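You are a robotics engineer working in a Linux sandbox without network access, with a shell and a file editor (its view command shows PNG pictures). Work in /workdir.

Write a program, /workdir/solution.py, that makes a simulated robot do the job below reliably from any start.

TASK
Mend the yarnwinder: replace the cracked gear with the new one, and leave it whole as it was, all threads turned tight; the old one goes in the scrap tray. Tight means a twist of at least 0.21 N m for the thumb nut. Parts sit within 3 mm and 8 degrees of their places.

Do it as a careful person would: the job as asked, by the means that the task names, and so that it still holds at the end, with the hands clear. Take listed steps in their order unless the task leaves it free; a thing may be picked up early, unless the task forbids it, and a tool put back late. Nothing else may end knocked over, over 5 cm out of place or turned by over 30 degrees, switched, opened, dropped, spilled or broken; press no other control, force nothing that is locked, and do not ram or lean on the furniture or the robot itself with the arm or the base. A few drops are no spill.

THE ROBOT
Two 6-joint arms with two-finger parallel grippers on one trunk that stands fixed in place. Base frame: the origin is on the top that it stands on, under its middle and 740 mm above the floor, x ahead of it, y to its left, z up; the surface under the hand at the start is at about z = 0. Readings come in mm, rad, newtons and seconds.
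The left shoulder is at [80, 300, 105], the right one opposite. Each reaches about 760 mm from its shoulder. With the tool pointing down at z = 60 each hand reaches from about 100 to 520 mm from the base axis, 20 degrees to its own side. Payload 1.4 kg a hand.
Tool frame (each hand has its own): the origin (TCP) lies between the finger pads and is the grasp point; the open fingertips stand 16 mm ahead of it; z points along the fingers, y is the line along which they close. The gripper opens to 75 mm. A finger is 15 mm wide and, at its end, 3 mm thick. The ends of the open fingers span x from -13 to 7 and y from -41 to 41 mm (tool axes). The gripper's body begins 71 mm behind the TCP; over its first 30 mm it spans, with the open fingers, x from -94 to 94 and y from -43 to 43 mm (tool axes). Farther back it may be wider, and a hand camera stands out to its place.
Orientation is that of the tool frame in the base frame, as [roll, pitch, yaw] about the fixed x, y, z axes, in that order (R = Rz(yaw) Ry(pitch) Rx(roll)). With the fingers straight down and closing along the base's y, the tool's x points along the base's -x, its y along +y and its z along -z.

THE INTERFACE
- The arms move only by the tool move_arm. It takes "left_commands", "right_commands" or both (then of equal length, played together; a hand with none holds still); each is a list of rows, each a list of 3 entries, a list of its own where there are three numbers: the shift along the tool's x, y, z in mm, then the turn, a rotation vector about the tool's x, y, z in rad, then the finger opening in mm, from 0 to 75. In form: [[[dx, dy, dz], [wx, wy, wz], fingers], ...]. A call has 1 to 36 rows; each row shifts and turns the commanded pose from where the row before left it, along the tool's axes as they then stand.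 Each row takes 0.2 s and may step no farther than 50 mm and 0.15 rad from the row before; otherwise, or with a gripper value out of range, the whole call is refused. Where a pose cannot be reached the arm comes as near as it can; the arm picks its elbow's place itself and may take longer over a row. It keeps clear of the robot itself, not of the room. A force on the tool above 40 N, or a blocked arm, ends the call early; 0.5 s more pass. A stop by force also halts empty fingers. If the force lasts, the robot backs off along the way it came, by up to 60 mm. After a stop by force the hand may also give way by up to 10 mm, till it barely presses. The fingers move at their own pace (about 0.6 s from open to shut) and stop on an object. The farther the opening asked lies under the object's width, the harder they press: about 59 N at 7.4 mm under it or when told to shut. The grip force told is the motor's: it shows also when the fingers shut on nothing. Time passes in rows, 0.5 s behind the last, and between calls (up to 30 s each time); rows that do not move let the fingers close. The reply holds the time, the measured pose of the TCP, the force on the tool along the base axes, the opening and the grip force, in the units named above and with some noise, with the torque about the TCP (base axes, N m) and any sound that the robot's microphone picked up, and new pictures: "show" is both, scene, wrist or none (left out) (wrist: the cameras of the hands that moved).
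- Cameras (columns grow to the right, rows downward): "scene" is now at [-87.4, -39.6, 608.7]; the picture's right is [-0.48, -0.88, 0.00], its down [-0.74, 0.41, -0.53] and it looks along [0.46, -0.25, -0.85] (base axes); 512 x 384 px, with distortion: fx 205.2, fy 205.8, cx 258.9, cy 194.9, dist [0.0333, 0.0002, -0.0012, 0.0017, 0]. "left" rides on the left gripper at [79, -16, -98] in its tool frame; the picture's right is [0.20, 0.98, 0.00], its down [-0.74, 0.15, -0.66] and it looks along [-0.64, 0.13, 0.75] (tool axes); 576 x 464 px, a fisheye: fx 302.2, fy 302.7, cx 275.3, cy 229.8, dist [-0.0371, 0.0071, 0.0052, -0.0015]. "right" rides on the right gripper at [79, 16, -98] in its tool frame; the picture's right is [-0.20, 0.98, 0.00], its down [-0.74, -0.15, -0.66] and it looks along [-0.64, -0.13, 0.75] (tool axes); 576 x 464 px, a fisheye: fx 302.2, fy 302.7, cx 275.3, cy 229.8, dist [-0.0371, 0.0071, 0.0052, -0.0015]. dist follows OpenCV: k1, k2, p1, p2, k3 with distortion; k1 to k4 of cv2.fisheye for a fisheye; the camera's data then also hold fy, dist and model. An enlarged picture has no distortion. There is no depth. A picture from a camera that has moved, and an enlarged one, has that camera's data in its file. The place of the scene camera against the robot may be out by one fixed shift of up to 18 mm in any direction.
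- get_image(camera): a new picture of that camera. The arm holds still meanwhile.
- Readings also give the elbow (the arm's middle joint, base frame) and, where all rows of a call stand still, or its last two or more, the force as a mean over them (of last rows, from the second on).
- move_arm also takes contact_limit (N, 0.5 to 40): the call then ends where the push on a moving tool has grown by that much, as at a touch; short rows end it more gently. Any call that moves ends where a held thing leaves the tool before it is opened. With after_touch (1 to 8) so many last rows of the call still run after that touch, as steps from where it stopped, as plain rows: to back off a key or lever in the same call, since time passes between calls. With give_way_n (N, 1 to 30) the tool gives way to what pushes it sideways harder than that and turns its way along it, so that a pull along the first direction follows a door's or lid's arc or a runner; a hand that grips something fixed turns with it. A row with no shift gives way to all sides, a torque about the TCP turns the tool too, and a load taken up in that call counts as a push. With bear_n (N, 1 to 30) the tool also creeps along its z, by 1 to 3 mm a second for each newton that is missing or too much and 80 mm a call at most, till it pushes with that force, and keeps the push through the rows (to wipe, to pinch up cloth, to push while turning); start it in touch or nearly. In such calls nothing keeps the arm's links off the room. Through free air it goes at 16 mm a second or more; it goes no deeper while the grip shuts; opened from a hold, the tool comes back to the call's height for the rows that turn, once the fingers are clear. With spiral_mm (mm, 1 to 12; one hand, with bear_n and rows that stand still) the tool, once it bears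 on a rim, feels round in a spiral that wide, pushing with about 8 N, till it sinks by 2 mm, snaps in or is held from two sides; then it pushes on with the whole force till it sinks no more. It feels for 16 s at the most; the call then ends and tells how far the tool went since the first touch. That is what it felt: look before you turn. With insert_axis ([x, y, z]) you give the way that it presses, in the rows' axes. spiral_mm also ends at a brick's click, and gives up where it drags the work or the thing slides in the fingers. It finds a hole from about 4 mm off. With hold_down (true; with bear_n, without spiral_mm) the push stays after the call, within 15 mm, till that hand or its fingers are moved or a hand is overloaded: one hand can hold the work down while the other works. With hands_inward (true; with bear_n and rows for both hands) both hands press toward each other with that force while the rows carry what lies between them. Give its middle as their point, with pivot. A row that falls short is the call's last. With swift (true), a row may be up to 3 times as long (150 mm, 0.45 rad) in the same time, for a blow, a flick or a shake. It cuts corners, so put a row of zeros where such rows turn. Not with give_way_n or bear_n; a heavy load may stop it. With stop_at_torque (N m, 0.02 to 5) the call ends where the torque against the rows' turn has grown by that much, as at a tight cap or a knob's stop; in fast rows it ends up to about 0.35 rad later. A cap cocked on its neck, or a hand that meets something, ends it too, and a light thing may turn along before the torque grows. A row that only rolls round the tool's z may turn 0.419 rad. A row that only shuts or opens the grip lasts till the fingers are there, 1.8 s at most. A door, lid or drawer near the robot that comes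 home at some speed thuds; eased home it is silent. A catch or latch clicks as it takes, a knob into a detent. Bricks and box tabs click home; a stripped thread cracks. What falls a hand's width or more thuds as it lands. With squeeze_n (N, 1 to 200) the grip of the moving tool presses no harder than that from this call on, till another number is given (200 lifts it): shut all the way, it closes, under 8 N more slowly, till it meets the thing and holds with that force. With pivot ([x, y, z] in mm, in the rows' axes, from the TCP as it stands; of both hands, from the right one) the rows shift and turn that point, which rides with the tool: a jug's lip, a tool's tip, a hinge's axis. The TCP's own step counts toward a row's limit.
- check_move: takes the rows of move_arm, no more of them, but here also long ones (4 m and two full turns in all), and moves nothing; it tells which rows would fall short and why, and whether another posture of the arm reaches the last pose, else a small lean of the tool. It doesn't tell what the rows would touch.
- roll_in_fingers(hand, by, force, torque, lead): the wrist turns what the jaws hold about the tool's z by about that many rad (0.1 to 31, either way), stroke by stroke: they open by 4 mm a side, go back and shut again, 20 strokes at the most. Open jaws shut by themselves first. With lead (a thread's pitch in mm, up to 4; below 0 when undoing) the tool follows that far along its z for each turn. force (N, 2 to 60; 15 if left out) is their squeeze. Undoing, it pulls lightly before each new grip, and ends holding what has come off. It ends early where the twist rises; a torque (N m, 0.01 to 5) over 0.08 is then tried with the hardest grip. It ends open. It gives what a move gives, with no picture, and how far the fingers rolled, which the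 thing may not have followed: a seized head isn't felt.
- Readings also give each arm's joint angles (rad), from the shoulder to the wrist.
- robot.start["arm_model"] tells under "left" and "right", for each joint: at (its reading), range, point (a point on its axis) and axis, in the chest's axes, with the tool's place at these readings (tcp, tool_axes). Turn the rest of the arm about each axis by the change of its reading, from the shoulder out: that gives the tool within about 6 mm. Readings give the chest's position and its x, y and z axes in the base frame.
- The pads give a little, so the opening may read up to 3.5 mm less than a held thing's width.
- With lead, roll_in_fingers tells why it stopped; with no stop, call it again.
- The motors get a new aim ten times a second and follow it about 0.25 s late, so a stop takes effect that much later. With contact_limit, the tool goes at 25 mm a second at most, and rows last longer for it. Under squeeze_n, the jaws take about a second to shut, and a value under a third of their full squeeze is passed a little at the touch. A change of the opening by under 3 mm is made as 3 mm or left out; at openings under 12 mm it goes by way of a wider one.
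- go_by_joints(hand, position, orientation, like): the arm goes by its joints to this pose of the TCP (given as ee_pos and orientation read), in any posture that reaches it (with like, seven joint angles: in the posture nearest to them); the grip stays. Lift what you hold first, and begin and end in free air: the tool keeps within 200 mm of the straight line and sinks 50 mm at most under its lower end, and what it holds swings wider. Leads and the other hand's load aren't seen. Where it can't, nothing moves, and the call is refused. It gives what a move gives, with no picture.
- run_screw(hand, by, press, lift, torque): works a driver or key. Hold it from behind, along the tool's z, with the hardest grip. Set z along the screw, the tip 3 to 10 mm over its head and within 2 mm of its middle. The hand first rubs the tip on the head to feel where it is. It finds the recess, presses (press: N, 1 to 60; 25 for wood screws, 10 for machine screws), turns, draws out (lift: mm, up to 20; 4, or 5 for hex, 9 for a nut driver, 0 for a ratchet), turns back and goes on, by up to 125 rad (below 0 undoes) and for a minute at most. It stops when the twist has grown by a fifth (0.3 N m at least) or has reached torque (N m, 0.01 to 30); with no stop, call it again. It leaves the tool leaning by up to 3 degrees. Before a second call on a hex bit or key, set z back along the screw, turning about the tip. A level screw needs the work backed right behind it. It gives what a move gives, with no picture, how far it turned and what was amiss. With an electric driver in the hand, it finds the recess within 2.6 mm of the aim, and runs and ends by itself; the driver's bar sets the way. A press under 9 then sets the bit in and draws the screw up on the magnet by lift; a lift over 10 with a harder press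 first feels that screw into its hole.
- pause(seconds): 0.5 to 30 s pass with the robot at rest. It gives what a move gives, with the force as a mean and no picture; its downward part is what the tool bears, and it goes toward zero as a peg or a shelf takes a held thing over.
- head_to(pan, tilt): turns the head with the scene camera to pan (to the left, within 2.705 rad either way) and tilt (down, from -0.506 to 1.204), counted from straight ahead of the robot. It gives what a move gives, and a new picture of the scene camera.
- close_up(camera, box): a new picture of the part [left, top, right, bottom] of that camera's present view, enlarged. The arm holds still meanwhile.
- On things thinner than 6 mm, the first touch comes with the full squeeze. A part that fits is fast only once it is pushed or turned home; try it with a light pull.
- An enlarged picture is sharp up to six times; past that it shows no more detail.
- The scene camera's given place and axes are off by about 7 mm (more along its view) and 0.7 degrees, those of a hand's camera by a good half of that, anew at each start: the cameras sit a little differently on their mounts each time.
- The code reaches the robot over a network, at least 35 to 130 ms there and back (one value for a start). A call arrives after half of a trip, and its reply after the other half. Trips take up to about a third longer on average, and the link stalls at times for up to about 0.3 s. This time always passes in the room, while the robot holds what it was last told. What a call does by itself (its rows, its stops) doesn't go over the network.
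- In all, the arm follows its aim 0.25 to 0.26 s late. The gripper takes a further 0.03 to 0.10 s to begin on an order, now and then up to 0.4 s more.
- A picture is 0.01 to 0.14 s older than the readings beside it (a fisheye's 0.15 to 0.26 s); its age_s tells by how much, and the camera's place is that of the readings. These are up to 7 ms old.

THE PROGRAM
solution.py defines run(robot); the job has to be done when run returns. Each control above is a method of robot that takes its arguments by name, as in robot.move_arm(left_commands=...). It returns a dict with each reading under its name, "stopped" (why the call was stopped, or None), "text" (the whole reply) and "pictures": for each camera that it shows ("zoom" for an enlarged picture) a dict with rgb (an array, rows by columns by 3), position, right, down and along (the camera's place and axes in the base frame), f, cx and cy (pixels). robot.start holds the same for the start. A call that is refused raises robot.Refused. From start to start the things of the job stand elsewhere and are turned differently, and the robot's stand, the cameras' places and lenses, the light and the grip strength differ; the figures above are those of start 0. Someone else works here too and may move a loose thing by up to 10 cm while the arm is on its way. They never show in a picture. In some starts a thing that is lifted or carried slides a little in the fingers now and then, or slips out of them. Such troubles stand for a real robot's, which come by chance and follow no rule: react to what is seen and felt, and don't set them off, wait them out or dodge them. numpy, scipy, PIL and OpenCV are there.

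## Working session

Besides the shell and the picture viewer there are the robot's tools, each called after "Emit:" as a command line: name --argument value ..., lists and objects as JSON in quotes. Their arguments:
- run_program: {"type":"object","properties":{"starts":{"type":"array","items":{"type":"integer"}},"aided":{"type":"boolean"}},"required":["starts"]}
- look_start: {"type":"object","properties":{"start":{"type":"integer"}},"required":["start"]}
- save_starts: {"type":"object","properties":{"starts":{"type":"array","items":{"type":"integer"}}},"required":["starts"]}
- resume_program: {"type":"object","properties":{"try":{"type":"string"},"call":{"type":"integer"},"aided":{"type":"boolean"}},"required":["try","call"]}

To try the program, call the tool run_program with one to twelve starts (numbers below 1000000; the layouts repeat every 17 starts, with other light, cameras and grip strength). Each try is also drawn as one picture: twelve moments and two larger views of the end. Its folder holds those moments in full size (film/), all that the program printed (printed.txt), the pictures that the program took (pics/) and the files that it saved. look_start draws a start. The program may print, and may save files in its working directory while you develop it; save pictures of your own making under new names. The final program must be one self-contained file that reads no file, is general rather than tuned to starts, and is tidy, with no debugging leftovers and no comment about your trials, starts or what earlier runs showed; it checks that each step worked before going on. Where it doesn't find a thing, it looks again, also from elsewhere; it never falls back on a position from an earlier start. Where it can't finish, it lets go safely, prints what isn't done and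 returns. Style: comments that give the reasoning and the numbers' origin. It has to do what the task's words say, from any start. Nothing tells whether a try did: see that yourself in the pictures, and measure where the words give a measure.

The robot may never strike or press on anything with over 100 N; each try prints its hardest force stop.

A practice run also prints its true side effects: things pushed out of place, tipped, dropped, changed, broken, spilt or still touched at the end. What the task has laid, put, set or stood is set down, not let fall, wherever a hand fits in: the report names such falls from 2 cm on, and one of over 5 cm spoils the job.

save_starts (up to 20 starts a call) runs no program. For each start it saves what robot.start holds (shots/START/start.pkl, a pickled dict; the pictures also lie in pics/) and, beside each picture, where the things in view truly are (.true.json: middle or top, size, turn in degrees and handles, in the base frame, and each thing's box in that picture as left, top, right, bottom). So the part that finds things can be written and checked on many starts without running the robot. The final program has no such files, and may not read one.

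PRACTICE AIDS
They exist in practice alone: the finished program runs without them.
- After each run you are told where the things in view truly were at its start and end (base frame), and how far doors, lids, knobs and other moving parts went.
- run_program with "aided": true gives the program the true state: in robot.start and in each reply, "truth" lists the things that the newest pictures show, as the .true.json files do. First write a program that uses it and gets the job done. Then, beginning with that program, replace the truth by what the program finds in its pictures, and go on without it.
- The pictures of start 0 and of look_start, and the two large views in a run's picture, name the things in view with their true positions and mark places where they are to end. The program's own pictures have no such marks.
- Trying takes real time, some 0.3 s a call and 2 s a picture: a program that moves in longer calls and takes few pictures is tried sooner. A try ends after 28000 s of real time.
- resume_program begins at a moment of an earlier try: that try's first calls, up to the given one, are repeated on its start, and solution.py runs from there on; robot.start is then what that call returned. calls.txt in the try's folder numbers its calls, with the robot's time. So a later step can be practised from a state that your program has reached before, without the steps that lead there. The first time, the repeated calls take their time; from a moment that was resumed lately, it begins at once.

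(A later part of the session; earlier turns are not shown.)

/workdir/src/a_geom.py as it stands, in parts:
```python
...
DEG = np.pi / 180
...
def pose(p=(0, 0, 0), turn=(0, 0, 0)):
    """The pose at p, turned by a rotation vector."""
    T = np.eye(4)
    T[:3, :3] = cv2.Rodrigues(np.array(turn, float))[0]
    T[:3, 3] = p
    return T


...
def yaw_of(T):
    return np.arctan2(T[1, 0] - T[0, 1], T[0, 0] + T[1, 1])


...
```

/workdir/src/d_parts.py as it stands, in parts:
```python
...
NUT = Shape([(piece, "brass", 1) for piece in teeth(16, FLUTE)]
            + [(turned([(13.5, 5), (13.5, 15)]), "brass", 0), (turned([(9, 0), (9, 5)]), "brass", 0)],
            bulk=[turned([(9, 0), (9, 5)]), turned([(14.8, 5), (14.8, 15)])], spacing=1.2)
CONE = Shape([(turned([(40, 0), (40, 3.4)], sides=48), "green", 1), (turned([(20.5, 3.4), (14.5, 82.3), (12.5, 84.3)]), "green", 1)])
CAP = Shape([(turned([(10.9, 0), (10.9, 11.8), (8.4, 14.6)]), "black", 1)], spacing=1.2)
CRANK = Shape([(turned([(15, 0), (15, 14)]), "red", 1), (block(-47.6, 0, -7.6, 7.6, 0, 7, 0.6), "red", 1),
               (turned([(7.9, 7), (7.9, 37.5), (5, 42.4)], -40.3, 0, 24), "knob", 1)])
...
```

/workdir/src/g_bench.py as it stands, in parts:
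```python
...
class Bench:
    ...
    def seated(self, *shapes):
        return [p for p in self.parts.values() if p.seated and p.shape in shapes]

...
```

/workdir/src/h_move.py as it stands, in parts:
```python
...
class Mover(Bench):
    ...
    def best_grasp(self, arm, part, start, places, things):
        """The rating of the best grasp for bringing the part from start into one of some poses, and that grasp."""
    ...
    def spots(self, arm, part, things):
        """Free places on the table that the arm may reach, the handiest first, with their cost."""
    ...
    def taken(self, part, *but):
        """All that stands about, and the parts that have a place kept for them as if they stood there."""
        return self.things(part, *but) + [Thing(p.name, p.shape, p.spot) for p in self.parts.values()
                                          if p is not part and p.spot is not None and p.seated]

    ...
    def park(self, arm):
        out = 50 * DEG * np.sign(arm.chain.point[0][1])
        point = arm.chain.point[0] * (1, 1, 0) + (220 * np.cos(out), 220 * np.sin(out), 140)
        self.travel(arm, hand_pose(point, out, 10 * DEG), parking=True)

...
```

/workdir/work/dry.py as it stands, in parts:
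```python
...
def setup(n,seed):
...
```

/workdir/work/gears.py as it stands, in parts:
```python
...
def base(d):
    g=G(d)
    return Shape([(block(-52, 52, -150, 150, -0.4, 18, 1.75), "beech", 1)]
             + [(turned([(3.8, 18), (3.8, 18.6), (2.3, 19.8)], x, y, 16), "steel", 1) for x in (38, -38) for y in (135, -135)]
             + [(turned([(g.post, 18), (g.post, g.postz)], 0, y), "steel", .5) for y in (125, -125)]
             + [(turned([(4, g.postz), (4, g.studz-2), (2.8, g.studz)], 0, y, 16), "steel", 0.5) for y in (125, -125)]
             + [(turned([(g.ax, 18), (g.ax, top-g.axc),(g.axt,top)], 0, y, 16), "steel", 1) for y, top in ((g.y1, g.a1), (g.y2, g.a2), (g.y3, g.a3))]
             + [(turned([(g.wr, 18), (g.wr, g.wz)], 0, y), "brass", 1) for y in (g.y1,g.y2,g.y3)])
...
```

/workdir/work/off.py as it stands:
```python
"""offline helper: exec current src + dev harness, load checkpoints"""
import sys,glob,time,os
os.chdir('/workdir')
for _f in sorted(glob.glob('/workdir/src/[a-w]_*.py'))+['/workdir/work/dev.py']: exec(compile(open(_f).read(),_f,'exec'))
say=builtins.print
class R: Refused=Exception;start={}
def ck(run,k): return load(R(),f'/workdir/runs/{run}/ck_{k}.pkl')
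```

```bash
cd /workdir && cat src/i_mend.py work/dev.py work/ex7.py work/dry.py
```

```text
# ---------------------------------------------------------------- the repair

PITCH = 1.25  # of the studs' thread
THREAD = 7.5  # how far a nut rises before it is free
# With this lean the wrist is right over the fingertips, so turning about them leaves the big joints still.
NUT_LEAN = 12 * DEG
# The wrist's friction adds about 0.1 N m to the reading, so this is twice the 0.21 N m that counts as tight.
TIGHT = 0.53
# Steps in degrees that try a hexagon's 60 degrees every 15 and then in between, and end where they began.
HEXAGON_TWISTS = [15, -30, 45, -8, -15, -15, -15, 23]


class Mender(Mover):
    """Takes the winder apart and puts it together again."""

    def survey(self):
        self.find_winder()
        leaflet = self.find_leaflet()
        for arm in self.arms[::-1]:
            self.park(arm)
        for pan, tilt in HEAD_TURNS:
            if not leaflet and not (leaflet := self.find_leaflet()):
                self.robot.head_to(pan=pan, tilt=tilt)
        middle = carry(self.base.pose, 40 * UP)
        for arm in self.arms[::-1]:
            calibrated = self.calibrate(arm)
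            for side in (0, 0.4, -0.4):
                if self.watch(arm, middle, side) and (calibrated := calibrated or self.calibrate(arm)) and self.look(arm):
                    break
            else:
                raise Trouble("the %s camera does not show the winder" % arm.side)
        old = self.parts["cracked gear"]
        new = Part("new gear", NEW_GEAR, old.seat, old.width, old.low, old.entry)
        new.seated, tray = False, Thing("scrap tray", TRAY, self.base.pose)
        self.hunt(new)
        self.parts[new.name] = new
        self.hunt(tray)
        self.tray = tray
        # The bar needs the largest place, so that is kept free from the start.
        bar = self.parts["bridge bar"]
        bar.spot = self.plan_aside(bar, gone=self.seated(CONE, CAP, CRANK, NUT))[2][0]

    def take_off(self, part):
        if part in self.loose():
            return
        if part.shape is NUT and part.over_seat(part.pose):
            arm = self.unscrew(part)
            self.lift(arm)
            return self.set_aside(arm)
        arm, grasp, places = self.plan_aside(part)
        self.pick(arm, part, grasp)
        self.set_down(arm, places)

    def scrap(self, part):
        arm = self.fetch(part, part.alike(raised(self.tray.pose, 4)))
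        place = self.bring(arm, part.alike(raised(self.tray.pose, 4)), 40)
        if not self.look(arm, self.tray, spread((8, 8, 3), (1, 1, 4))):
            raise Lost(self.tray, "is not where it was")
        self.tray.pose = level(self.tray.pose)
        self.put_down(arm, level(place, 4) @ pose(inv(place)[:3, :3] @ (self.tray.pose - place)[:3, 3] * (1, 1, 0)))

    def put_on(self, part):
        arm = self.fetch(part, part.alike(part.seat))
        rests = THREAD if part.shape is NUT else 0.0
        for _ in range(3):
            self.aim(arm, part)
            if self.lower(arm, part, rests):
                break
            self.lift(arm)
        else:
            raise Trouble("the %s does not go down to its seat" % part.name)
        if part.shape is CRANK:
            self.turn_home(arm, part)
        self.let_go(arm)
        part.pose = upright(*part.seat[:2, 3], part.seat[2, 3] + rests, yaw_of(part.pose))
        if not self.look(arm, part, spread((0.6, 0.6, 3), (1, 1, 0 if part.round else 2)), close=True) or not self.sits(part, rests):
            raise Lost(part, "does not sit on its seat")
        part.pose = level(part.pose, part.seat[2, 3] + rests)
        if part.shape is NUT:
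            self.screw_on(part)
        part.seated = True

    @staticmethod
    def sits(part, rests=0.0):
        """The task allows 3 mm and 8 degrees; the cameras are good to about 1 mm and 1 degree."""
        off = inv(raised(part.seat, rests)) @ part.pose
        return np.hypot(*off[:2, 3]) < 2.5 and abs(off[2, 3]) < 2.2 and tilt_of(off) < 5 * DEG

    # ------------------------------------------------------------ fitting parts

    def aim(self, arm, part):
        """Brings the held part right over its axle or studs."""
        height = part.entry - part.seat[2, 3]
        if part.shape is BAR:
            self.travel(arm, part.seat @ upright(-65, 0, height + 14) @ inv(arm.hold))
            self.look(arm)
        over = raised(self.bring(arm, part.alike(part.seat), height + 10), height)
        for height in (6, 3):
            planned = arm.tool @ arm.hold
            self.look_at_held(arm)
            over = over @ upright(yaw=part.round * yaw_of(inv(planned) @ part.pose))
            if Arm.length(over, part.pose) > 25:
                self.travel(arm, raised(over, 10) @ inv(arm.hold))
            arm.settle(raised(over, height) @ inv(arm.hold))

    @staticmethod
    def about_axis(arm, shift, twist):
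        """The command that shifts the held part and turns it about its own upright axis."""
        axis = (arm.read @ arm.hold)[:3, 3]
        return upright(*(axis + shift), twist) @ pose(-axis) @ arm.command

    def wiggle(self, arm, radius, twist):
        """Commands that circle twice round the present one and twist the held part to and fro."""
        angles = np.arange(1, 17) * FULL_TURN / 8
        sizes = np.minimum(1, np.minimum(angles, angles[-1] - angles) / 2)
        return [self.about_axis(arm, size * radius * np.array([np.cos(a), np.sin(a), 0]), size * twist * np.sin(a / 2))
                for a, size in zip(angles, sizes)]

    def lower(self, arm, part, rests):
        """Lowers the held part, and tells whether it is down to `rests` above its seat. Where it stands on a rim, on
        teeth or on a hexagon, it is wiggled, and if that does not help, eased off and turned on a little."""

        def left():
            self.check_hold(arm)
            return (arm.tool @ arm.hold - part.seat)[2, 3] - rests

        # No rim is less than 8 mm above a seat. The cap's press fit takes its last 5 mm.
        near = 6 if part.shape is CAP else 3
        twists = {BAR: [0, 0], CRANK: HEXAGON_TWISTS, CONE: HEXAGON_TWISTS}.get(part.shape, [9, -18, 9])
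        for attempt, twist in enumerate(twists):
            before = np.inf
            while near < left() < before - 2:
                before = left()
                arm.shift([0, 0, -before - 3], 4, rest=0, contact_limit=5)
                if left() > near:
                    arm.bear(4, self.wiggle(arm, 2 + attempt / 4, (1 if part.shape is BAR else 12) * DEG))
            if left() <= near:
                # A push fit goes home under 25 N at the most.
                arm.bear(27 if part.shape is CAP else 5, rest=12 if part.shape is CAP else 4)
                # The arm gives by 1 mm for 3 N, and would spring forward on letting go.
                arm.shift([0, 0, max(0, arm.force[2] - 3) / 3], 4, rest=1)
                return True
            arm.shift([0, 0, 4], rest=0)
            arm.glide([self.about_axis(arm, 0, twist * DEG)], rest=0)
        return False

    def turn_home(self, arm, crank):
        """Turns the held crank, and the gears with it, till it points as it did."""
        for _ in range(3):
            self.look_at_held(arm)
            off = yaw_of(inv(crank.pose) @ crank.seat)
            if abs(off) < 2 * DEG:
                return
            arm.glide([self.about_axis(arm, 0, off * share) for share in (0.5, 1)], rest=1)

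    # ------------------------------------------------------------ the nuts

    def plan_strokes(self, nut):
        """The arm that can swing its hand farthest round the nut, and the ends of that swing."""
        best = (0,)
        for arm in self.arms:
            yaws = arm.bearing(nut.seat[:3, 3]) + np.arange(-105, 106, 5) * DEG
            tools = np.array([self.at_nut(nut, yaw, 0) for yaw in yaws])
            rating = self.rate(arm, nut, tools, nut.rise(nut.seat), self.things(nut))
            for run in np.split(np.arange(len(yaws)), np.flatnonzero(rating < 22)):
                run = run[rating[run] >= 22]
                if len(run) > 8 and rating[run].sum() * (1 - 0.1 * arm.parked) > best[0]:
                    best = rating[run].sum() * (1 - 0.1 * arm.parked), arm, yaws[run[0]], yaws[run[-1]]
        if len(best) == 1:
            raise Trouble("no hand can turn the %s" % nut.name)
        return best[1:]

    @staticmethod
    def at_nut(nut, yaw, height):
        return upright(*nut.seat[:2, 3], nut.seat[2, 3] + height) @ nut.grasp(yaw, NUT_LEAN)

    def swing(self, arm, nut, start, end, height, lead=0.0, pace=0.3):
        """Commands that turn the hand round the stud from one yaw to another, following the thread."""
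        return [arm.reading_for(self.at_nut(nut, yaw, np.clip(height + lead * (yaw - start) / FULL_TURN, 0, THREAD)))
                for yaw in start + (end - start) * eased(abs(end - start) / pace)]

    def straddle(self, arm, nut, first, last, height):
        """Learns the hand's true place over the whole swing, then lowers the open fingers round the nut."""
        arm.opening = nut.wide
        self.travel(arm, self.at_nut(nut, last, 26))
        self.look(arm)
        for a, b in ((last, (first + last) / 2), ((first + last) / 2, first)):
            self.steer(arm, [self.at_nut(nut, yaw, 26) for yaw in np.linspace(a, b, 3)[1:]])
            self.look(arm)
        self.steer(arm, [self.at_nut(nut, first, height + 12)], 8)
        self.look(arm)
        self.steer(arm, [self.at_nut(nut, first, height)], 6)

    @staticmethod
    def stroke(arm, commands, **options):
        if not arm.send(commands, rest=1, swift=True, **options):
            raise Trouble("the %s arm was stopped at a nut: %s" % (arm.side, arm.reply["stopped"]))

    def nut_height(self, arm, nut, height):
        """Measures how far the nut stands over its seat, where that is thought to be `height`."""
        nut.pose = raised(nut.seat, height)
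        if not self.look(arm, nut, spread((0.5, 0.5, 2), (0.5, 0.5, 0)), close=True):
            raise Lost(nut, "is not on its stud")
        return (nut.pose - nut.seat)[2, 3]

    def unscrew(self, nut):
        """Undoes a nut, and ends holding it on top of its thread."""
        arm, first, last = self.plan_strokes(nut)
        risen = np.clip((nut.pose - nut.seat)[2, 3], 0, THREAD)
        self.straddle(arm, nut, first, last, risen)
        nut.seated = False
        while risen < 2 * THREAD:
            # 7 mm under its width, the fingers squeeze their hardest.
            self.stroke(arm, [nut.width - 7] + self.swing(arm, nut, first, last, risen, PITCH), squeeze_n=200)
            risen += PITCH * (last - first) / FULL_TURN
            nut.pose = raised(nut.seat, min(risen, THREAD))
            if risen > THREAD:
                # A nut that is still on its thread holds the soft arm back.
                hold, before = inv(arm.tool) @ nut.pose, arm.tool[2, 3]
                arm.shift([0, 0, 7], 4)
                if arm.tool[2, 3] - before > 4:
                    arm.held, arm.hold = nut, hold
                    return arm
                arm.shift([0, 0, -7], 4, rest=0)
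            self.stroke(arm, [nut.wide] + self.swing(arm, nut, last, first, risen))
        raise Trouble("the %s does not come off" % nut.name)

    def screw_on(self, nut):
        """Runs a nut down that stands on its stud, and tightens it."""
        arm, last, first = self.plan_strokes(nut)
        height, step = (nut.pose - nut.seat)[2, 3], PITCH * (first - last) / FULL_TURN
        self.straddle(arm, nut, first, last, height)
        for count in range(int(3 * THREAD / step)):
            if height - step > 1.2:
                # The hand leads the nut by 1.5 mm, which presses it into the thread with about 4 N.
                self.stroke(arm, [nut.width - 7] + self.swing(arm, nut, first, last, height - 1.5, PITCH), squeeze_n=200)
            else:
                arm.grip(nut.width - 7, squeeze_n=200)
                if not arm.send(self.swing(arm, nut, first, last, height - 1, PITCH, 0.11), stop_at_torque=0.22) and self.tighten(arm):
                    break
            height = max(0, height - step)
            self.stroke(arm, [nut.wide] + self.swing(arm, nut, hand_yaw(arm.tool), first, height))
            if count % 4 == 3:
                height = np.clip(self.nut_height(arm, nut, height), 0, THREAD)
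        else:
            raise Trouble("the %s does not get tight" % nut.name)
        arm.grip(nut.wide)
        self.steer(arm, [self.at_nut(nut, hand_yaw(arm.tool), 26)], 10)
        if self.nut_height(arm, nut, 0) > 1.5:
            raise Trouble("the %s has jammed on its thread" % nut.name)
        nut.pose = nut.seat

    @staticmethod
    def tighten(arm):
        """Twists on in small steps till the torque at rest shows tight; the wrist gives 1 degree for 0.12 N m."""
        for twist in [5] + [2] * 12:
            arm.shift([0, 0, 0, 0, 0, -twist * DEG], rest=3)
            if arm.moment[2] > TIGHT:
                return True
        return False

    # ------------------------------------------------------------ the whole job

    def recover(self, trouble):
        """Gets back to empty hands in free air, with the place of everything known."""
        for arm in self.arms:
            try:
                if arm.held:
                    self.lift(arm)
                    self.set_aside(arm)
            except Lost as lost:
                trouble = lost
            if not arm.parked:
                arm.grip(min(75, max(arm.opening, arm.width + 12)))
                arm.go([raised(arm.tool, np.clip(135 - arm.tool[2, 3], 5, 60))], 10)
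        if isinstance(trouble, Lost):
            self.find_again(trouble.thing)

    def find_again(self, thing):
        """A part that left the fingers over the winder may have stayed on its axle."""
        if isinstance(thing, Part):
            thing.seated, was = False, thing.pose
            arm = self.nearest_arm(thing.seat[:3, 3])
            if thing.over_seat(was) and self.watch(arm, thing.seat[:3, 3]):
                for height in (0, 10, 25):
                    thing.pose = upright(*thing.seat[:2, 3], thing.seat[2, 3] + height, yaw_of(was))
                    if self.look(arm, thing, spread((1, 1, 4), (2, 2, 0 if thing.round else 15)), close=True):
                        return
            thing.pose = level(was)
        self.hunt(thing)

    def persist(self, step, part):
        for attempt in range(5):
            try:
                self.review(self.head_eye())
                return step(part)
            except Trouble as trouble:
                print("Trying again, as %s." % trouble)
                self.recover(trouble)
        raise Trouble("the %s could not be dealt with in five tries" % part.name)

    def point_crank(self, crank):
        """Fitting the cone may have turned the gears on."""
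        arm = self.nearest_arm(crank.seat[:3, 3])
        if not (self.watch(arm, crank.seat[:3, 3]) and self.look(arm, crank, spread(0.5, (0.5, 0.5, 10)), close=True)):
            raise Trouble("the crank does not show on its seat")
        if abs(yaw_of(inv(crank.seat) @ crank.pose)) > 3 * DEG:
            plan = self.best_arm(crank, crank.pose, crank.seat[None])
            if not plan:
                raise Trouble("no hand can turn the crank")
            self.reach_for(plan[0], crank, plan[1])
            self.close_on(plan[0], crank)
            self.turn_home(plan[0], crank)
            self.let_go(plan[0])

    def steps(self):
        """The leaflet's steps backward as far as the big gear, then forward again."""
        *others, old, new = self.parts.values()
        return ([("take off the " + p.name, self.take_off, p) for p in others] + [("scrap the cracked gear", self.scrap, old)]
                + [("put on the " + p.name, self.put_on, p) for p in [new] + others[::-1]]
                + [("turn the crank to where it pointed", self.point_crank, self.parts["crank"])])


def hand_yaw(T):
    return np.arctan2(-T[0, 1], T[1, 1])

# ================= development harness
import pickle,sys,time,os,json,traceback
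np.set_printoptions(precision=2,suppress=True,linewidth=200)
import builtins
_LOG=open('log.txt','w') if os.getcwd()!='/workdir' else open('/tmp/log.txt','w')
def log(*a,**k): builtins.print(*a,**k,file=_LOG,flush=True)
def print(*a): builtins.print('#%d'%ROBOT.calls,*a);log('PRINT',*a)
U6=np.array([1,1,1,57.3,57.3,57.3]);LASTTRUTH=[];ROBOT=None;JOB=None;KEEP=True
class Logged:
    def __init__(s,robot,calls=0):
        s.r=robot;s.start=robot.start;s.Refused=robot.Refused;s.calls=calls;s.t=0
    def __getattr__(s,n):
        if n.startswith('__'): raise AttributeError(n)
        def f(**k):
            global LASTTRUTH
            s.calls+=1;r=getattr(s.r,n)(**k);s.t=r.get('t',s.t)
            if r.get('truth'): LASTTRUTH=r['truth']
            extra=[l for l in r['text'].split('\n') if l and 'changed by as much' not in l and not l.startswith(('left_','right_','chest','head','t:','left joints','right joints','truth','stops so far'))] if n not in('get_image','close_up') else []
            if extra: log('      [%d %s] %s'%(s.calls,n,' | '.join(extra)[:300]))
            return r
        return f
def report(arm,tag):
    log('   %-10s #%d t%.0f %s'%(tag,ROBOT.calls,ROBOT.t,arm.side[0]),arm.tool[:3,3].round(1),'yaw %.0f lean %.0f'%(hand_yaw(arm.tool)/DEG,np.arccos(-arm.tool[2,2])/DEG),'r-c',(gap(arm.read,arm.command)*U6).round(1),'F',arm.force.round(0),'Mz',arm.moment[2],'w',arm.width)
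SHAPES={k:v for k,v in list(globals().items()) if isinstance(v,Shape)}
def sname(sh): return ([k for k,v in SHAPES.items() if v is sh] or ['finger'])[0]
class Saver(pickle.Pickler):
    def persistent_id(s,o):
        if isinstance(o,Logged): return 'ROBOT'
        if isinstance(o,Shape): return sname(o)
        if isinstance(o,type) and globals().get(o.__name__) is o and o.__module__ in('<run_path>','__main__','builtins'): return o.__name__
class Loader(pickle.Unpickler):
    def persistent_load(s,n): return globals()[n]
def save(job,name):
    for a in job.arms: a.reply={k:v for k,v in a.reply.items() if k!='pictures'}
    Saver(open('ck_%s.pkl'%name,'wb')).dump((ROBOT.calls,job));log('== checkpoint',name,'call',ROBOT.calls,'t',ROBOT.t)
def load(robot,path):
    global ROBOT,JOB
    ROBOT=Logged(robot);ROBOT.calls,JOB=Loader(open(path,'rb')).load();return JOB
def begin(robot):
    global ROBOT,JOB
    ROBOT=Logged(robot);JOB=Mender(ROBOT);return JOB
def packed(p): return dict(rgb=cv2.imencode('.jpg',p.rgb.astype(np.uint8),[1,97,cv2.IMWRITE_JPEG_SAMPLING_FACTOR,cv2.IMWRITE_JPEG_SAMPLING_FACTOR_444])[1],f=p.f[0],fy=p.f[1],cx=p.centre[0],cy=p.centre[1],model=p.model,dist=p.dist,position=p.read[:3,3],right=p.read[:3,0],down=p.read[:3,1],along=p.read[:3,2])
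_refine=Fit.refine;NFIT=[0]
def refine(s,*a,**k):
    _refine(s,*a,**k);NFIT[0]+=1;log('      fit%d %s q%.2f len%d'%(NFIT[0],'+'.join(sname(g[0]) for g in s.group),s.quality,s.length),(s.step*U6).round(1))
    if KEEP and (s.quality<0.72 or KEEP==2): Saver(open('fit_%04d.pkl'%NFIT[0],'wb')).dump(dict(pics=[packed(p) for p in s.pictures],group=s.group if sname(s.group[0][0])!='finger' else [],others=[o for o in s.others if sname(o[0])!='finger'],fingers=[T for sh,T in s.group+s.others if sname(sh)=='finger'],about=s.about,doubt=s.doubt,step=s.step,call=ROBOT.calls))
    return s
Fit.refine=refine
def trace(cls,name,after):
    f=getattr(cls,name);static=isinstance(cls.__dict__[name],staticmethod)
    def g(*a,**k):
        r=f(*a,**k);after(r,*a,**k);return r
    setattr(cls,name,staticmethod(g) if static else g)
OFFSET=np.zeros(3)
def tru(part,T=None):
    T=part.pose if T is None else T
    if hasattr(JOB,'truthW'): T=JOB.truthW@inv(JOB.base.pose)@T
    out=[(np.linalg.norm(np.array(t['centre'])-T[:3,3]),t) for t in LASTTRUTH if t['name']==('thumb nut' if 'nut' in part.name else part.name)]
    if not out: return ()
    t=min(out,key=lambda x:x[0])[1];c=carry(T,(part.shape.corners.max(0)+part.shape.corners.min(0))/2)
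    return 'est-true',(c-t['centre']).round(1),'yaw %.1f/%.0f tilt %.1f/%d'%(yaw_of(T)/DEG,wrap((t['yaw']+90)*DEG)/DEG,tilt_of(T)/DEG,t['tilt'])
def _fw(r,s):
    t=[t for t in s.robot.start.get('truth',[]) if t['name']=='bridge bar']
    if t: s.truthW=upright(*t[0]['centre'][:2]);log('winder error',gap(s.base.pose,s.truthW)*U6)
trace(Bench,'find_winder',_fw)
trace(Bench,'locate',lambda r,s,arm,pics,part,*a,**k:log('      #%d %s %s'%(ROBOT.calls,part.name,'at' if r else 'NOT at'),part.pose[:3,3].round(1),*tru(part)))
trace(Bench,'spot_thing',lambda r,s,eye,part,*a,**k:(r or not a) and log('      #%d spot %s by %s: %s'%(ROBOT.calls,part.name,eye.name,r),part.pose[:3,3].round(1),*tru(part)))
trace(Bench,'review',lambda r,*a:r and print('moved'))
def _held(arm,tag):
    report(arm,tag)
    if arm.held: log('         above seat %.1f'%(arm.tool@arm.hold-arm.held.seat)[2,3],*tru(arm.held,arm.tool@arm.hold))
trace(Arm,'bear',lambda r,s,*a,**k:_held(s,'bear'))
trace(Arm,'shift',lambda r,s,*a,**k:_held(s,'touch') if 'contact_limit' in k else report(s,'twist') if k.get('rest')==3 else None)
for _n in ('travel','reach_for','close_on','lift'): trace(Mover,_n,lambda r,s,arm,*a,_n=_n,**k:report(arm,_n))
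for _n in ('straddle','aim','turn_home'): trace(Mender,_n,lambda r,s,arm,*a,_n=_n,**k:report(arm,_n))
trace(Mender,'plan_strokes',lambda r,*a:log('   strokes',r[0].side,round(r[1]/DEG),round(r[2]/DEG)))
trace(Mender,'stroke',lambda r,arm,*a,**k:report(arm,'stroke') if k else None)
_recover=Mender.recover
def recover(s,trouble):
    for a in s.arms:
        if not a.parked: report(a,'TROUBLE')
    if isinstance(trouble,Lost): log('   LOST',trouble.thing.name,'at',trouble.thing.pose[:3,3].round())
    save(s,'t%d'%ROBOT.calls);return _recover(s,trouble)
Mender.recover=recover
def guarded(f):
    def run(robot):
        try: f(robot)
        except Exception as e: log(traceback.format_exc());print('FAILED',repr(e)[:300])
    return run
def do_steps(job,first=0,last=99):
    for k,(text,step,part) in list(enumerate(job.steps()))[first:last]:
        log('=====',k,text);job.persist(step,part);save(job,'%02d'%(k+1))
@guarded
def run(robot):
    job=begin(robot);job.survey();save(job,'00')
    do_steps(job)
    for a in job.arms: job.park(a)
    save(job,'end')
"""dry.py STARTS : planning only, with a perfect fake robot"""
exec(open('/workdir/work/off.py').read())
import json
def print(*a): OUT.append(' '.join(map(str,a))[:110])
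def log(*a,**k): pass
def save(*a): pass
def fsend(self,commands,rest=2,**o):
    for T in commands:
        if np.ndim(T): self.command=T.copy()
        elif T is not None: self.opening=T
    CLOCK[0]+=0.2*(len(commands)+rest)+0.6
    q,room=self.chain.solve(self.command)
    if room[0]<-0.02: OUT.append('LIMIT %s %.2f %s'%(self.side,room[0],traceback.extract_stack()[-4].name))
    self.travel+=self.length(self.command,self.read);self.read=self.command.copy();self.q=q[0];self.reply=dict(stopped=None,text='')
    self.width=self.opening if self.opening else WID[0];self.force=np.zeros(3)
    return 'stop_at_torque' not in o
Arm.send=fsend;WID=[0]
class Dry(Mender):
    def look(s,*a,**k): return True
    def look_at_held(s,arm,close=True): arm.held.pose=arm.tool@arm.hold
    def head_eye(s): pass
    def review(s,e): return False
    def check_table(s,a): pass
    def check_hold(s,a): pass
    def nut_height(s,arm,nut,h): return h
    def tighten(s,arm): return True
    def lower(s,arm,part,rests): arm.shift([0,0,part.seat[2,3]+rests-(arm.tool@arm.hold)[2,3]]);return True
    def travel(s,arm,goal,parking=False):
        if arm.held: CARRY.append((arm.held.name,arm.side[0]))
        t=time.time();Mender.travel(s,arm,goal,parking);TT.append(time.time()-t)
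def setup(n,seed):
    r=R();r.start=pickle.load(open(f'shots/{n}/start.pkl','rb'));t=json.load(open(glob.glob(f'shots/{n}/pics/*scene.true.json')[0]));t=t if isinstance(t,list) else t['things']
    tr={x['name']:x for f in glob.glob(f'shots/{n}/pics/*.true.json') for x in (lambda t:t if isinstance(t,list) else t['things'])(json.load(open(f)))}
    global ROBOT,JOB
    ROBOT=Logged(r);job=JOB=Dry(ROBOT);rng=np.random.default_rng(seed*100+n);off=np.r_[rng.normal(0,10,2),0]
    W=upright(*(np.array(tr['bridge bar']['centre'])+off)[:2]);job.lay_out(W)
    L=tr['leaflet'];yaw=(L['yaw']+90)*DEG;job.fixed.append(Thing('leaflet',LEAFLET,upright(*(np.array(L['centre'])+off)[:2],0,yaw)@pose((-96,0,0))@LEAN))
    job.tray=Thing('scrap tray',TRAY,W@upright(40,-370));old=job.parts['cracked gear']
    new=Part('new gear',NEW_GEAR,old.seat,old.width,old.low,old.entry);new.seated=False;new.pose=upright(*(np.array(NEW[n])+off[:2]));job.parts[new.name]=new
    for a in job.arms:
        q=a.chain.solve(hand_pose(W[:3,3]+70*UP,a.bearing(W[:3,3]),0.2))[0][0];T,J,_=a.chain.forward(q[None])
        a.drift.add(q,0,J[0]@rng.normal(0,1.8*DEG,6)*[.5,.5,.5,1,1,1]+np.r_[off,0,0,0],spread(0.3,0.1))
    return job
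NEW=[(169,28),(86,111),(224,122),(360,94),(317,194),(411,258),(214,111),(165,120),(325,143),(193,217),(91,-135),(238,146),(282,-3),(126,46),(234,170),(377,291),(350,274)]
if __name__=='__main__':
  seed=int(sys.argv[1])
  for n in map(int,sys.argv[2:]):
    OUT=[];CLOCK=[0];CARRY=[];TT=[];t0=time.time();job=setup(n,seed);spots=[]
    try:
        for a in job.arms[::-1]: job.park(a)
        bar=job.parts['bridge bar'];bar.spot=job.plan_aside(bar,gone=job.seated(CONE,CAP,CRANK,NUT))[2][0]
        for k,(text,step,part) in enumerate(job.steps()):
            job.persist(step,part)
            if k<7: spots.append('%s%s(%d,%d%s)'%(part.name.split()[-1][:4],CARRY[-1][1].upper(),*carry(inv(job.base.pose),part.pose[:3,3])[:2],'' if part.round else ',%d'%(yaw_of(part.pose)/DEG)))
    except Trouble as e: OUT.append('FAILED '+str(e))
    say(n,' '.join(spots),'carries',len(CARRY),'sim %.0f cpu %.0f route %.0f'%(CLOCK[0],time.time()-t0,sum(TT)),OUT,flush=True)
```

```bash
cd /workdir && cat work/off.py work/ed.py work/lg.sh && work/build.sh work/dev.py work/ex7.py && export OMP_NUM_THREADS=1 && (python3 work/dry.py 0 7 6 9 & python3 work/dry.py 0 11 14 15 16; wait)
```

```text
"""offline helper: exec current src + dev harness, load checkpoints"""
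import sys,glob,time,os
os.chdir('/workdir')
for _f in sorted(glob.glob('/workdir/src/[a-w]_*.py'))+['/workdir/work/dev.py']: exec(compile(open(_f).read(),_f,'exec'))
say=builtins.print
class R: Refused=Exception;start={}
def ck(run,k): return load(R(),f'/workdir/runs/{run}/ck_{k}.pkl')
def sub(f,a,b,n=1):
    f='/workdir/'+f;s=open(f).read();assert s.count(a)>=1,(f,a);open(f,'w').write(s.replace(a,b) if n==0 else s.replace(a,b,n))
def between(f,a,b,new):
    f='/workdir/'+f;s=open(f).read();i=s.index(a);j=s.index(b,i) if b else len(s);open(f,'w').write(s[:i]+new+s[j:])
#!/bin/bash
# lg.sh RUN FROMPATTERN N [grep -v pattern]
sed -n "/$2/,\$p" /workdir/runs/$1/log.txt | grep -v -E "${4:-XXXX}" | sed -E 's/r-c \[0\. 0\. 0\. 0\. 0\. 0\.\] //; s/ +/ /g; s/\[ /[/g' | cut -c1-170 | head -$3
11 coneR(-116,-41) capR(-92,162) cranR(-92,90,22) nutR(-56,198) nutR(75,-221) barR(99,30,0) gearR(3,-209) carries 20 sim 624 cpu 77 route 21 ['Trying again, as there is no clear way for the right hand.', 'Trying again, as there is no clear way for the right hand.', 'Trying again, as there is no clear way for the right hand.', 'Trying again, as there is no clear way for the right hand.', 'Trying again, as there is no clear way for the right hand.', 'FAILED the bridge bar could not be dealt with in five tries']
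14 coneR(-5,-220) capR(-65,187) cranR(-160,55,0) nutR(-89,235) nutR(-125,-352) barR(-100,-16,0) gearR(6,211) carries 17 sim 794 cpu 29 route 14 []
7 coneR(-115,30) capR(-91,150) cranR(27,198,0) nutR(-139,234) nutR(-104,-400) barR(87,-197,-67) gearR(-80,-316) carries 23 sim 668 cpu 111 route 21 ['Trying again, as there is no clear way for the right hand.', 'Trying again, as there is no clear way for the right hand.', 'Trying again, as there is no clear way for the right hand.', 'Trying again, as there is no clear way for the right hand.', 'Trying again, as there is no clear way for the right hand.', 'Trying again, as there is no clear way for the right hand.', 'FAILED the bridge bar could not be dealt with in five tries']
15 coneR(-9,-224) capR(-69,183) cranR(-165,27,0) nutL(-9,231) nutR(-165,-44) barR(-105,15,0) gearR(-189,99) carries 17 sim 801 cpu 25 route 11 []
6 coneR(-10,-221) capR(-10,198) cranR(-82,186,0) nutR(-34,246) nutR(-82,-269) barR(-106,-5,0) gearR(-190,18) carries 17 sim 783 cpu 26 route 12 []
16 coneR(-6,-218) capR(-162,57) cranR(-162,117,0) nutL(-54,189) nutR(-162,-122) barL(-102,-14,0) gearR(-186,-14) carries 17 sim 836 cpu 27 route 15 []
9 coneR(-3,-222) capR(-27,197) cranR(-99,161,0) nutL(56,197) nutR(-159,-18) barR(-99,-18,0) gearR(-183,65) carries 17 sim 792 cpu 26 route 12 []
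```

```bash
cd /workdir && cat > work/t9.py <<'EOF'
exec(open('/workdir/work/dry.py').read().split("if __name__")[0])
OUT=[];CLOCK=[0];CARRY=[];TT=[]
for n in (11,7,10):
    job=setup(n,0)
    for a in job.arms[::-1]: job.park(a)
    bar=job.parts['bridge bar'];things=job.taken(bar,*job.seated(CONE,CAP,CRANK,NUT))
    say(n,'W',job.base.pose[:3,3].round(),'new',job.parts['new gear'].pose[:3,3].round())
    for arm in job.arms:
        say(arm.side,'most',job.best_grasp(arm,bar,bar.pose,bar.pose[None],things)[0])
        for k,(cost,places) in zip(range(8),job.spots(arm,bar,things)):
            v,g=job.best_grasp(arm,bar,bar.pose,places,things)
            say('   %.1f'%cost,places[0][:2,3].round(),round(yaw_of(places[0])/DEG),'%.1f'%v)
EOF
OMP_NUM_THREADS=1 python3 work/t9.py
```

```text
11 W [220. -66.   0.] new [238. 160.   0.]
right most 38.74931778450714
   -0.2 [116. -24.] 0 28.6
   0.3 [116.  12.] 0 -1.0
   2.5 [320. -36.] 0 34.1
   2.7 [ 320. -108.] 0 31.0
   2.9 [320.   0.] 0 34.3
   3.0 [ 320. -144.] 0 -1.0
   3.1 [320. -72.] 0 31.3
   3.6 [ 320. -180.] 0 28.2
left most 40.353677206337096
   -0.2 [116. -24.] 0 -1.0
   0.3 [116.  12.] 0 29.2
   2.5 [320. -36.] 0 35.8
   2.9 [320.   0.] 0 35.6
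   3.0 [320. -96.] 0 32.0
   3.6 [332.  36.] 0 40.2
   3.9 [152. 168.] -23 36.1
   4.2 [332.  72.] 0 40.2
7 W [ 220. -127.    0.] new [165. 123.   0.]
right most 38.02110206557162
   4.9 [ 272. -336.] -68 38.0
   5.6 [ 140. -444.] -23 -1.0
   5.7 [ 284. -312.] 90 -1.0
   5.7 [ 344. -276.] -45 -1.0
   5.8 [ 368. -240.] -23 -1.0
   5.9 [ 308. -324.] -68 38.0
   5.9 [ 284. -348.] 90 -1.0
   6.0 [ 296. -336.] -90 38.0
left most 40.518229158573455
   5.9 [236. 192.] 23 36.1
   6.3 [248. 192.] 0 38.4
   6.4 [272. 132.] 23 40.1
   6.4 [224. 228.] 23 31.8
   6.5 [260. 168.] 23 39.8
   6.5 [236. 168.] 45 31.6
   6.9 [260. 228.] 0 37.9
   7.0 [260. 216.] 23 38.4
10 W [ 209. -137.    0.] new [  80. -142.    0.]
right most 38.59852855661073
   3.4 [140.  60.] -23 -1.0
   4.4 [212. 108.] -68 34.7
   4.5 [200. 132.] -45 28.2
   4.5 [152.  96.] -23 35.1
   4.9 [164. 144.] -23 28.2
   5.0 [128. 108.] -90 33.8
   5.1 [ 368. -120.] 0 -1.0
   5.1 [188. 132.] -68 29.8
left most 40.610907671481264
   3.4 [140.  60.] -23 37.1
   4.4 [212. 108.] -68 24.7
   4.5 [200. 132.] -45 37.1
   4.5 [152.  96.] -23 39.1
   4.9 [164. 144.] -23 34.6
   5.0 [128. 108.] -90 -1.0
   5.1 [188. 132.] -68 30.4
   5.1 [104. 120.] 68 33.5
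```

View /workdir/shots/11/pics/000_scene.png

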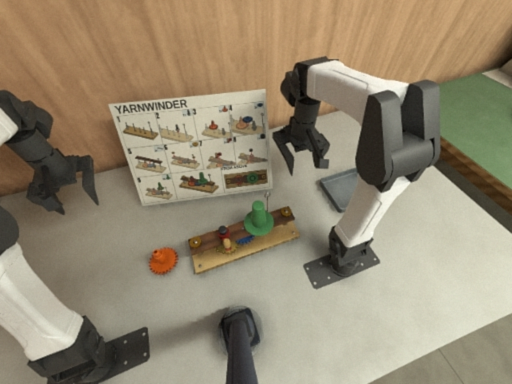

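```bash
cd /workdir && for s in 3 8 11 15; do echo "--- $s"; work/lg.sh 019_start$s "put on the bridge bar" 400 'fit[0-9]+ ' | sed -n '1,/checkpoint/p' | grep -E "aim|touch|bear|above|bridge bar (at|NOT)|PRINT|check" | head -34; done
```

```text
--- 3
 #342 bridge bar at [225.9 -168.3 0.8] est-true [-0.3 0.4 0.3] yaw 0.2/0 tilt 0.3/0
 #345 bridge bar at [225.7 -169. 1.2] est-true [-0.5 -0.2 0.7] yaw 0.1/0 tilt 0.4/0
 #350 bridge bar at [226.3 -168.6 42. ] est-true [-0.9 -0.9 1.5] yaw 0.3/0 tilt 0.4/0
 #353 bridge bar at [328.7 -159.9 104.9] est-true [0.6 2.5 0.4] yaw 0.1/0 tilt 0.3/0
 #359 bridge bar at [331.1 -163.1 96.8] est-true [0. 1.3 -1.7] yaw 0.1/0 tilt 0.4/1
 aim #362 t605 r [330.9 -161.3 113.1] yaw 91 lean 0 r-c [2.6 -0.2 -0.2 -0.5 -0.3 0.1] F [2. 2. 1.] Mz -0.01 w 41.6
 touch #363 t607 r [329.3 -162.9 100.4] yaw 91 lean 0 F [-4. -3. -2.] Mz 0.0 w 41.6
 above seat 28.0 est-true [0.3 2.1 -2.5] yaw -0.1/0 tilt 0.4/0
 bear #364 t611 r [330.1 -162.9 100.1] yaw 91 lean 0 F [0. 0. 7.] Mz -0.01 w 41.6
 above seat 27.7 est-true [0.1 2. -2.8] yaw 0.2/0 tilt 0.5/0
 touch #365 t612 r [330.6 -163.4 100.4] yaw 91 lean 0 F [-4. -2. -0.] Mz 0.03 w 41.6
 above seat 28.1 est-true [-0.3 1.6 -2.4] yaw 0.0/0 tilt 0.6/0
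 bear #366 t617 r [331.6 -163.4 100.1] yaw 91 lean 0 F [1. 1. 7.] Mz -0.01 w 41.6
 above seat 27.7 est-true [-0.3 1.6 -2.8] yaw 0.2/1 tilt 0.5/0
 touch #369 t620 r [331.8 -163.6 100.4] yaw 91 lean 0 F [-2. 0. 1.] Mz 0.01 w 41.6
 above seat 28.0 est-true [-0.1 1.4 -2.5] yaw 0.2/0 tilt 0.5/0
 bear #370 t624 r [332.3 -161.5 99.9] yaw 91 lean 0 F [-1. -1. 6.] Mz -0.01 w 41.6
 above seat 27.5 est-true [-0.6 2.4 -3. ] yaw 0.4/0 tilt 0.5/0
 #375 bridge bar at [333. -161.9 102.8] est-true [-0.1 2.4 -0.7] yaw 0.3/0 tilt 0.5/0
 #378 bridge bar at [330.4 -162.1 99.3] est-true [0.4 2.3 -2.2] yaw 0.3/0 tilt 0.5/1
 #382 bridge bar at [330.6 -161.9 99.9] est-true [-0.4 2.4 -2.6] yaw 0.1/0 tilt 0.4/1
 aim #386 t636 r [330.9 -160.8 112.7] yaw 91 lean 0 r-c [-2.3 1.4 -3.6 0.5 1. -0.2] F [1. 1. -2.] Mz 0.02 w 41.6
 touch #387 t638 r [330.7 -161.9 100.1] yaw 90 lean 0 F [-4. -3. -2.] Mz 0.01 w 41.6
 above seat 27.8 est-true [0.7 2.1 -2.7] yaw -0.4/0 tilt 0.1/0
 bear #388 t642 r [331.5 -162.5 99.7] yaw 91 lean 0 F [-1. -0. 6.] Mz -0.04 w 41.6
 above seat 27.5 est-true [0.5 2.4 -3. ] yaw -0.1/0 tilt 0.3/0
 touch #389 t643 r [331.7 -162.9 100.1] yaw 91 lean 0 F [-4. -3. 0.] Mz 0.08 w 41.6
 above seat 27.8 est-true [0.7 2. -2.7] yaw -0.2/0 tilt 0.4/0
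 bear #390 t647 r [333.1 -164.1 99.6] yaw 91 lean 1 F [1. 1. 6.] Mz -0.02 w 41.6
 above seat 27.3 est-true [0.2 1.8 -3.2] yaw -0.1/0 tilt 0.7/0
 touch #393 t650 r [333.1 -163.1 100.5] yaw 91 lean 1 F [-1. -1. 2.] Mz 0.02 w 41.6
 above seat 28.2 est-true [0.2 2.8 -2.3] yaw -0.0/0 tilt 0.7/0
 bear #394 t654 r [335. -164. 99.5] yaw 90 lean 1 F [-1. 0. 4.] Mz 0.01 w 41.6
 above seat 27.2 est-true [0.1 2.8 -3.3] yaw -0.3/0 tilt 1.0/1
--- 8
 #363 bridge bar at [428.8 -81.9 -0.6] est-true [-0.3 1.2 -1.1] yaw 0.2/0 tilt 0.3/0
 #366 bridge bar at [428.8 -80.9 0.1] est-true [-0.2 2.2 -0.4] yaw 0.3/0 tilt 0.4/0
 #373 bridge bar at [432. -79.3 36.5] est-true [-0.2 0.8 0. ] yaw 0.3/0 tilt 1.1/0
PRINT Trying again, as there is no clear way for the right hand.
 #376 bridge bar at [431.5 -79.5 72.2] est-true [0.3 0.5 -0.3] yaw 0.3/0 tilt 1.9/1
 #385 bridge bar at [140.6 80.3 42.9] est-true [-0.6 -0.6 0.4] yaw 0.3/0 tilt 0.6/1
 touch #387 t718 r [140.6 84.3 17.5] yaw 90 lean 1 F [-1. -2. 1.] Mz 0.04 w 41.7
 above seat -55.6 est-true [0.4 -0.9 -0.1] yaw 0.1/0 tilt 0.2/1
 #390 bridge bar at [140.1 83. 1. ] est-true [-0.1 -0.9 0.5] yaw 0.2/0 tilt 0.2/0
 #398 bridge bar at [140.1 84.1 -0.9] est-true [-0.1 0.1 -1.4] yaw 0.2/0 tilt 0.3/0
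 #401 bridge bar at [139.3 84. -1. ] est-true [-0.9 0. -1.5] yaw 0.3/0 tilt 0.4/0
 #406 bridge bar at [139.7 87. 36.4] est-true [-0.6 -0. -0.1] yaw 0.4/0 tilt 0.8/0
 #409 bridge bar at [321.2 -121.7 102.4] est-true [0.4 0.6 -1.1] yaw -0.4/0 tilt 0.4/1
 #413 bridge bar at [322.4 -121.7 99.8] est-true [-0.4 1.6 -1.7] yaw -0.2/0 tilt 0.4/1
 aim #417 t752 r [323.2 -121.6 113.8] yaw 90 lean 1 r-c [1. -0.2 0.4 -0.1 -0.5 -0. ] F [3. 1. 1.] Mz 0.0 w 41.8
 touch #418 t754 r [322. -122. 101.1] yaw 90 lean 1 F [-6. -2. -2.] Mz 0.01 w 41.8
 above seat 28.3 est-true [-0.8 1.8 -2.2] yaw 0.3/0 tilt 0.2/1
 bear #419 t759 r [321.7 -121.3 73.8] yaw 90 lean 1 F [1. 1. 1.] Mz -0.03 w 41.8
 above seat 1.0 est-true [-0.2 1.6 -1.5] yaw 0.1/0 tilt 0.5/1
 bear #420 t760 r [321.4 -121.1 71. ] yaw 90 lean 1 F [1. 1. 6.] Mz 0.0 w 41.8
 above seat -1.8 est-true [-0.4 1.8 -2.3] yaw 0.1/0 tilt 0.5/1
 #424 bridge bar at [322.2 -122.1 55.6] est-true [0.4 1.2 -0.9] yaw -0.1/0 tilt 0.0/0
== checkpoint 11 call 424 t 763.7
--- 11
 #461 bridge bar at [320. -46.9 -0.9] est-true [-1.5 3.3 -1.4] yaw 0.2/0 tilt 0.8/0
 #464 bridge bar at [319.7 -46.9 -0.5] est-true [-1.8 3.4 -1. ] yaw 0.3/0 tilt 0.7/0
 #470 bridge bar at [321. -46.6 36.5] est-true [-0.6 3.7 -0. ] yaw 0.2/0 tilt 0.6/0
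PRINT Trying again, as there is no clear way for the right hand.
 #473 bridge bar at [321.4 -46.4 78.6] est-true [-1.2 2.8 -0.9] yaw 0.3/0 tilt 0.8/0
 #484 bridge bar at [320. -48. 40.4] est-true [-1.6 3.2 -1.1] yaw 0.1/0 tilt 0.6/0
 touch #486 t838 r [320.6 -46.8 15.2] yaw 90 lean 1 F [-2. -1. 1.] Mz 0.01 w 41.6
 above seat -57.3 est-true [-1.8 3.4 -1.8] yaw -0.2/-1 tilt 0.3/0
 #489 bridge bar at [320.9 -48.6 -1.1] est-true [-1.7 3.7 -1.6] yaw -0.2/-1 tilt 0.9/0
 #498 bridge bar at [320.9 -48.8 -1.5] est-true [-1.6 3.4 -2. ] yaw -0.3/-1 tilt 0.7/0
 #501 bridge bar at [320.7 -48.7 -1.7] est-true [-1.8 3.5 -2.2] yaw -0.3/-1 tilt 0.7/0
 #507 bridge bar at [322.4 -47. 35.7] est-true [-1.1 4.2 -0.8] yaw -0.1/-1 tilt 0.8/1
 #510 bridge bar at [213.5 -96. 100.9] est-true [0.2 0.9 -0.6] yaw -0.6/-1 tilt 0.9/1
 #513 bridge bar at [215. -95.8 100.9] est-true [-0.3 1.1 -0.6] yaw -0.5/0 tilt 0.2/0
 aim #516 t878 r [215.4 -95.4 113.5] yaw 90 lean 0 r-c [1.1 -0.2 -0.4 -0.1 -0.1 0.2] F [1. -0. 0.] Mz 0.0 w 41.6
 touch #517 t880 r [215.7 -95.9 101.1] yaw 90 lean 0 F [-3. -5. -1.] Mz 0.01 w 41.6
 above seat 28.7 est-true [-0.6 1.9 -1.8] yaw 0.2/0 tilt 0.0/0
 bear #518 t884 r [215. -95.2 88.5] yaw 90 lean 0 F [0. 0. 1.] Mz -0.03 w 41.6
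 above seat 16.1 est-true [-0.4 1.6 -1.4] yaw -0.1/0 tilt 0.2/0
 touch #519 t886 r [215.3 -95.8 71.7] yaw 90 lean 0 F [-2. -3. -1.] Mz -0.02 w 41.6
 above seat -0.7 est-true [-0.1 1. -1.2] yaw -0.2/0 tilt 0.3/0
 bear #520 t888 r [215.3 -95.3 70.8] yaw 90 lean 0 F [-1. 0. 7.] Mz -0.09 w 41.6
 above seat -1.7 est-true [-0.1 1.5 -2.2] yaw -0.0/0 tilt 0.3/0
 #524 bridge bar at [215.5 -97. 55.3] est-true [0. 0.9 -1.2] yaw -0.2/0 tilt 0.6/0
== checkpoint 11 call 524 t 892.1
--- 15
 #342 bridge bar at [221.5 -85. -0.4] est-true [-0. -0.8 -0.9] yaw -0.7/-1 tilt 0.2/0
 #345 bridge bar at [221.6 -85.7 -0.5] est-true [0.1 -1.5 -1. ] yaw -0.7/-1 tilt 0.2/0
 #350 bridge bar at [222.3 -86.2 36.7] est-true [-0.2 -1. -0.8] yaw -0.6/-1 tilt 0.2/0
 #353 bridge bar at [321. -33.6 104.2] est-true [0.3 2.7 -2.3] yaw 0.5/1 tilt 0.9/1
 #357 bridge bar at [320.4 -32.8 98.8] est-true [-0.2 4.4 -3.7] yaw -0.1/0 tilt 0.7/0
 aim #361 t654 l [319.5 -31.1 113.5] yaw -90 lean 9 r-c [-0.9 2.5 -3.8 0.9 0.3 -0. ] F [2. -3. -2.] Mz 0.06 w 41.7
 touch #362 t655 l [319.7 -31.9 110.9] yaw -90 lean 10 F [0. 1. -3.] Mz 0.0 w 41.7
 above seat 37.7 est-true [0. 3. -1.8] yaw 0.0/0 tilt 0.3/0
 bear #363 t660 l [321. -33.8 100.7] yaw -90 lean 10 F [-2. 1. 4.] Mz -0.02 w 41.7
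 above seat 27.5 est-true [0.5 2.9 -3. ] yaw -0.1/0 tilt 0.9/0
 touch #364 t661 l [321.6 -34.6 100.7] yaw -90 lean 11 F [-5. 6. -4.] Mz 0.02 w 41.7
 above seat 27.6 est-true [0. 2. -2.9] yaw -0.2/0 tilt 1.1/0
 bear #365 t665 l [321.3 -35.9 100. ] yaw -90 lean 11 F [-1. 1. 7.] Mz -0.03 w 41.7
 above seat 26.9 est-true [-0.2 1.7 -3.6] yaw -0.0/0 tilt 1.5/1
 touch #368 t668 l [321.4 -34.7 101. ] yaw -90 lean 11 F [-6. 7. -3.] Mz 0.02 w 41.7
 above seat 27.8 est-true [-0.1 3. -2.7] yaw -0.0/0 tilt 1.2/0
 bear #369 t672 l [320.4 -35.3 100. ] yaw -90 lean 11 F [-1. 1. 7.] Mz 0.0 w 41.7
 above seat 26.8 est-true [-0.1 2.4 -3.7] yaw -0.1/0 tilt 1.0/0
 #374 bridge bar at [320.6 -36.2 103.5] est-true [0.1 3.9 -4. ] yaw -0.0/0 tilt 1.0/0
 #377 bridge bar at [319.9 -31. 98.1] est-true [0.4 4.1 -3.4] yaw 0.3/0 tilt 1.4/1
 #383 bridge bar at [321.4 -34. 99. ] est-true [-0.1 4.3 -3.5] yaw 0.0/0 tilt 0.1/1
 aim #385 t685 l [320.1 -31.7 113.6] yaw -90 lean 11 r-c [-1. 1.5 -1.6 0.4 0.5 -0.1] F [6. -6. 2.] Mz 0.02 w 41.7
 touch #386 t687 l [320.5 -31.2 100.1] yaw -90 lean 12 F [-5. 6. -4.] Mz 0.06 w 41.7
 above seat 27.4 est-true [-0. 3.4 -4.1] yaw -0.0/0 tilt 0.5/1
 bear #387 t692 l [320.4 -31.4 98.5] yaw -90 lean 12 F [-1. 1. 7.] Mz -0.03 w 41.7
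 above seat 25.8 est-true [-0. 3.2 -4.7] yaw 0.1/0 tilt 0.9/1
 touch #388 t693 l [320.8 -32.3 99.1] yaw -90 lean 12 F [-4. 6. -3.] Mz 0.03 w 41.7
 above seat 26.4 est-true [-0.6 3.2 -4.1] yaw 0.0/0 tilt 0.9/1
 bear #389 t697 l [320.9 -32.6 98.7] yaw -90 lean 12 F [1. -1. 7.] Mz 0.01 w 41.7
 above seat 26.0 est-true [-0.5 3. -4.5] yaw 0.1/0 tilt 1.0/1
 touch #392 t700 l [321.1 -32.4 100.1] yaw -90 lean 12 F [-4. 6. -3.] Mz 0.03 w 41.7
 above seat 27.4 est-true [-0.3 3.3 -3.1] yaw 0.1/0 tilt 0.7/1
 bear #393 t704 l [320.9 -33.2 98.5] yaw -90 lean 12 F [-0. -0. 8.] Mz 0.01 w 41.7
 above seat 25.8 est-true [-0.6 3.3 -4.7] yaw 0.0/0 tilt 0.9/1
```

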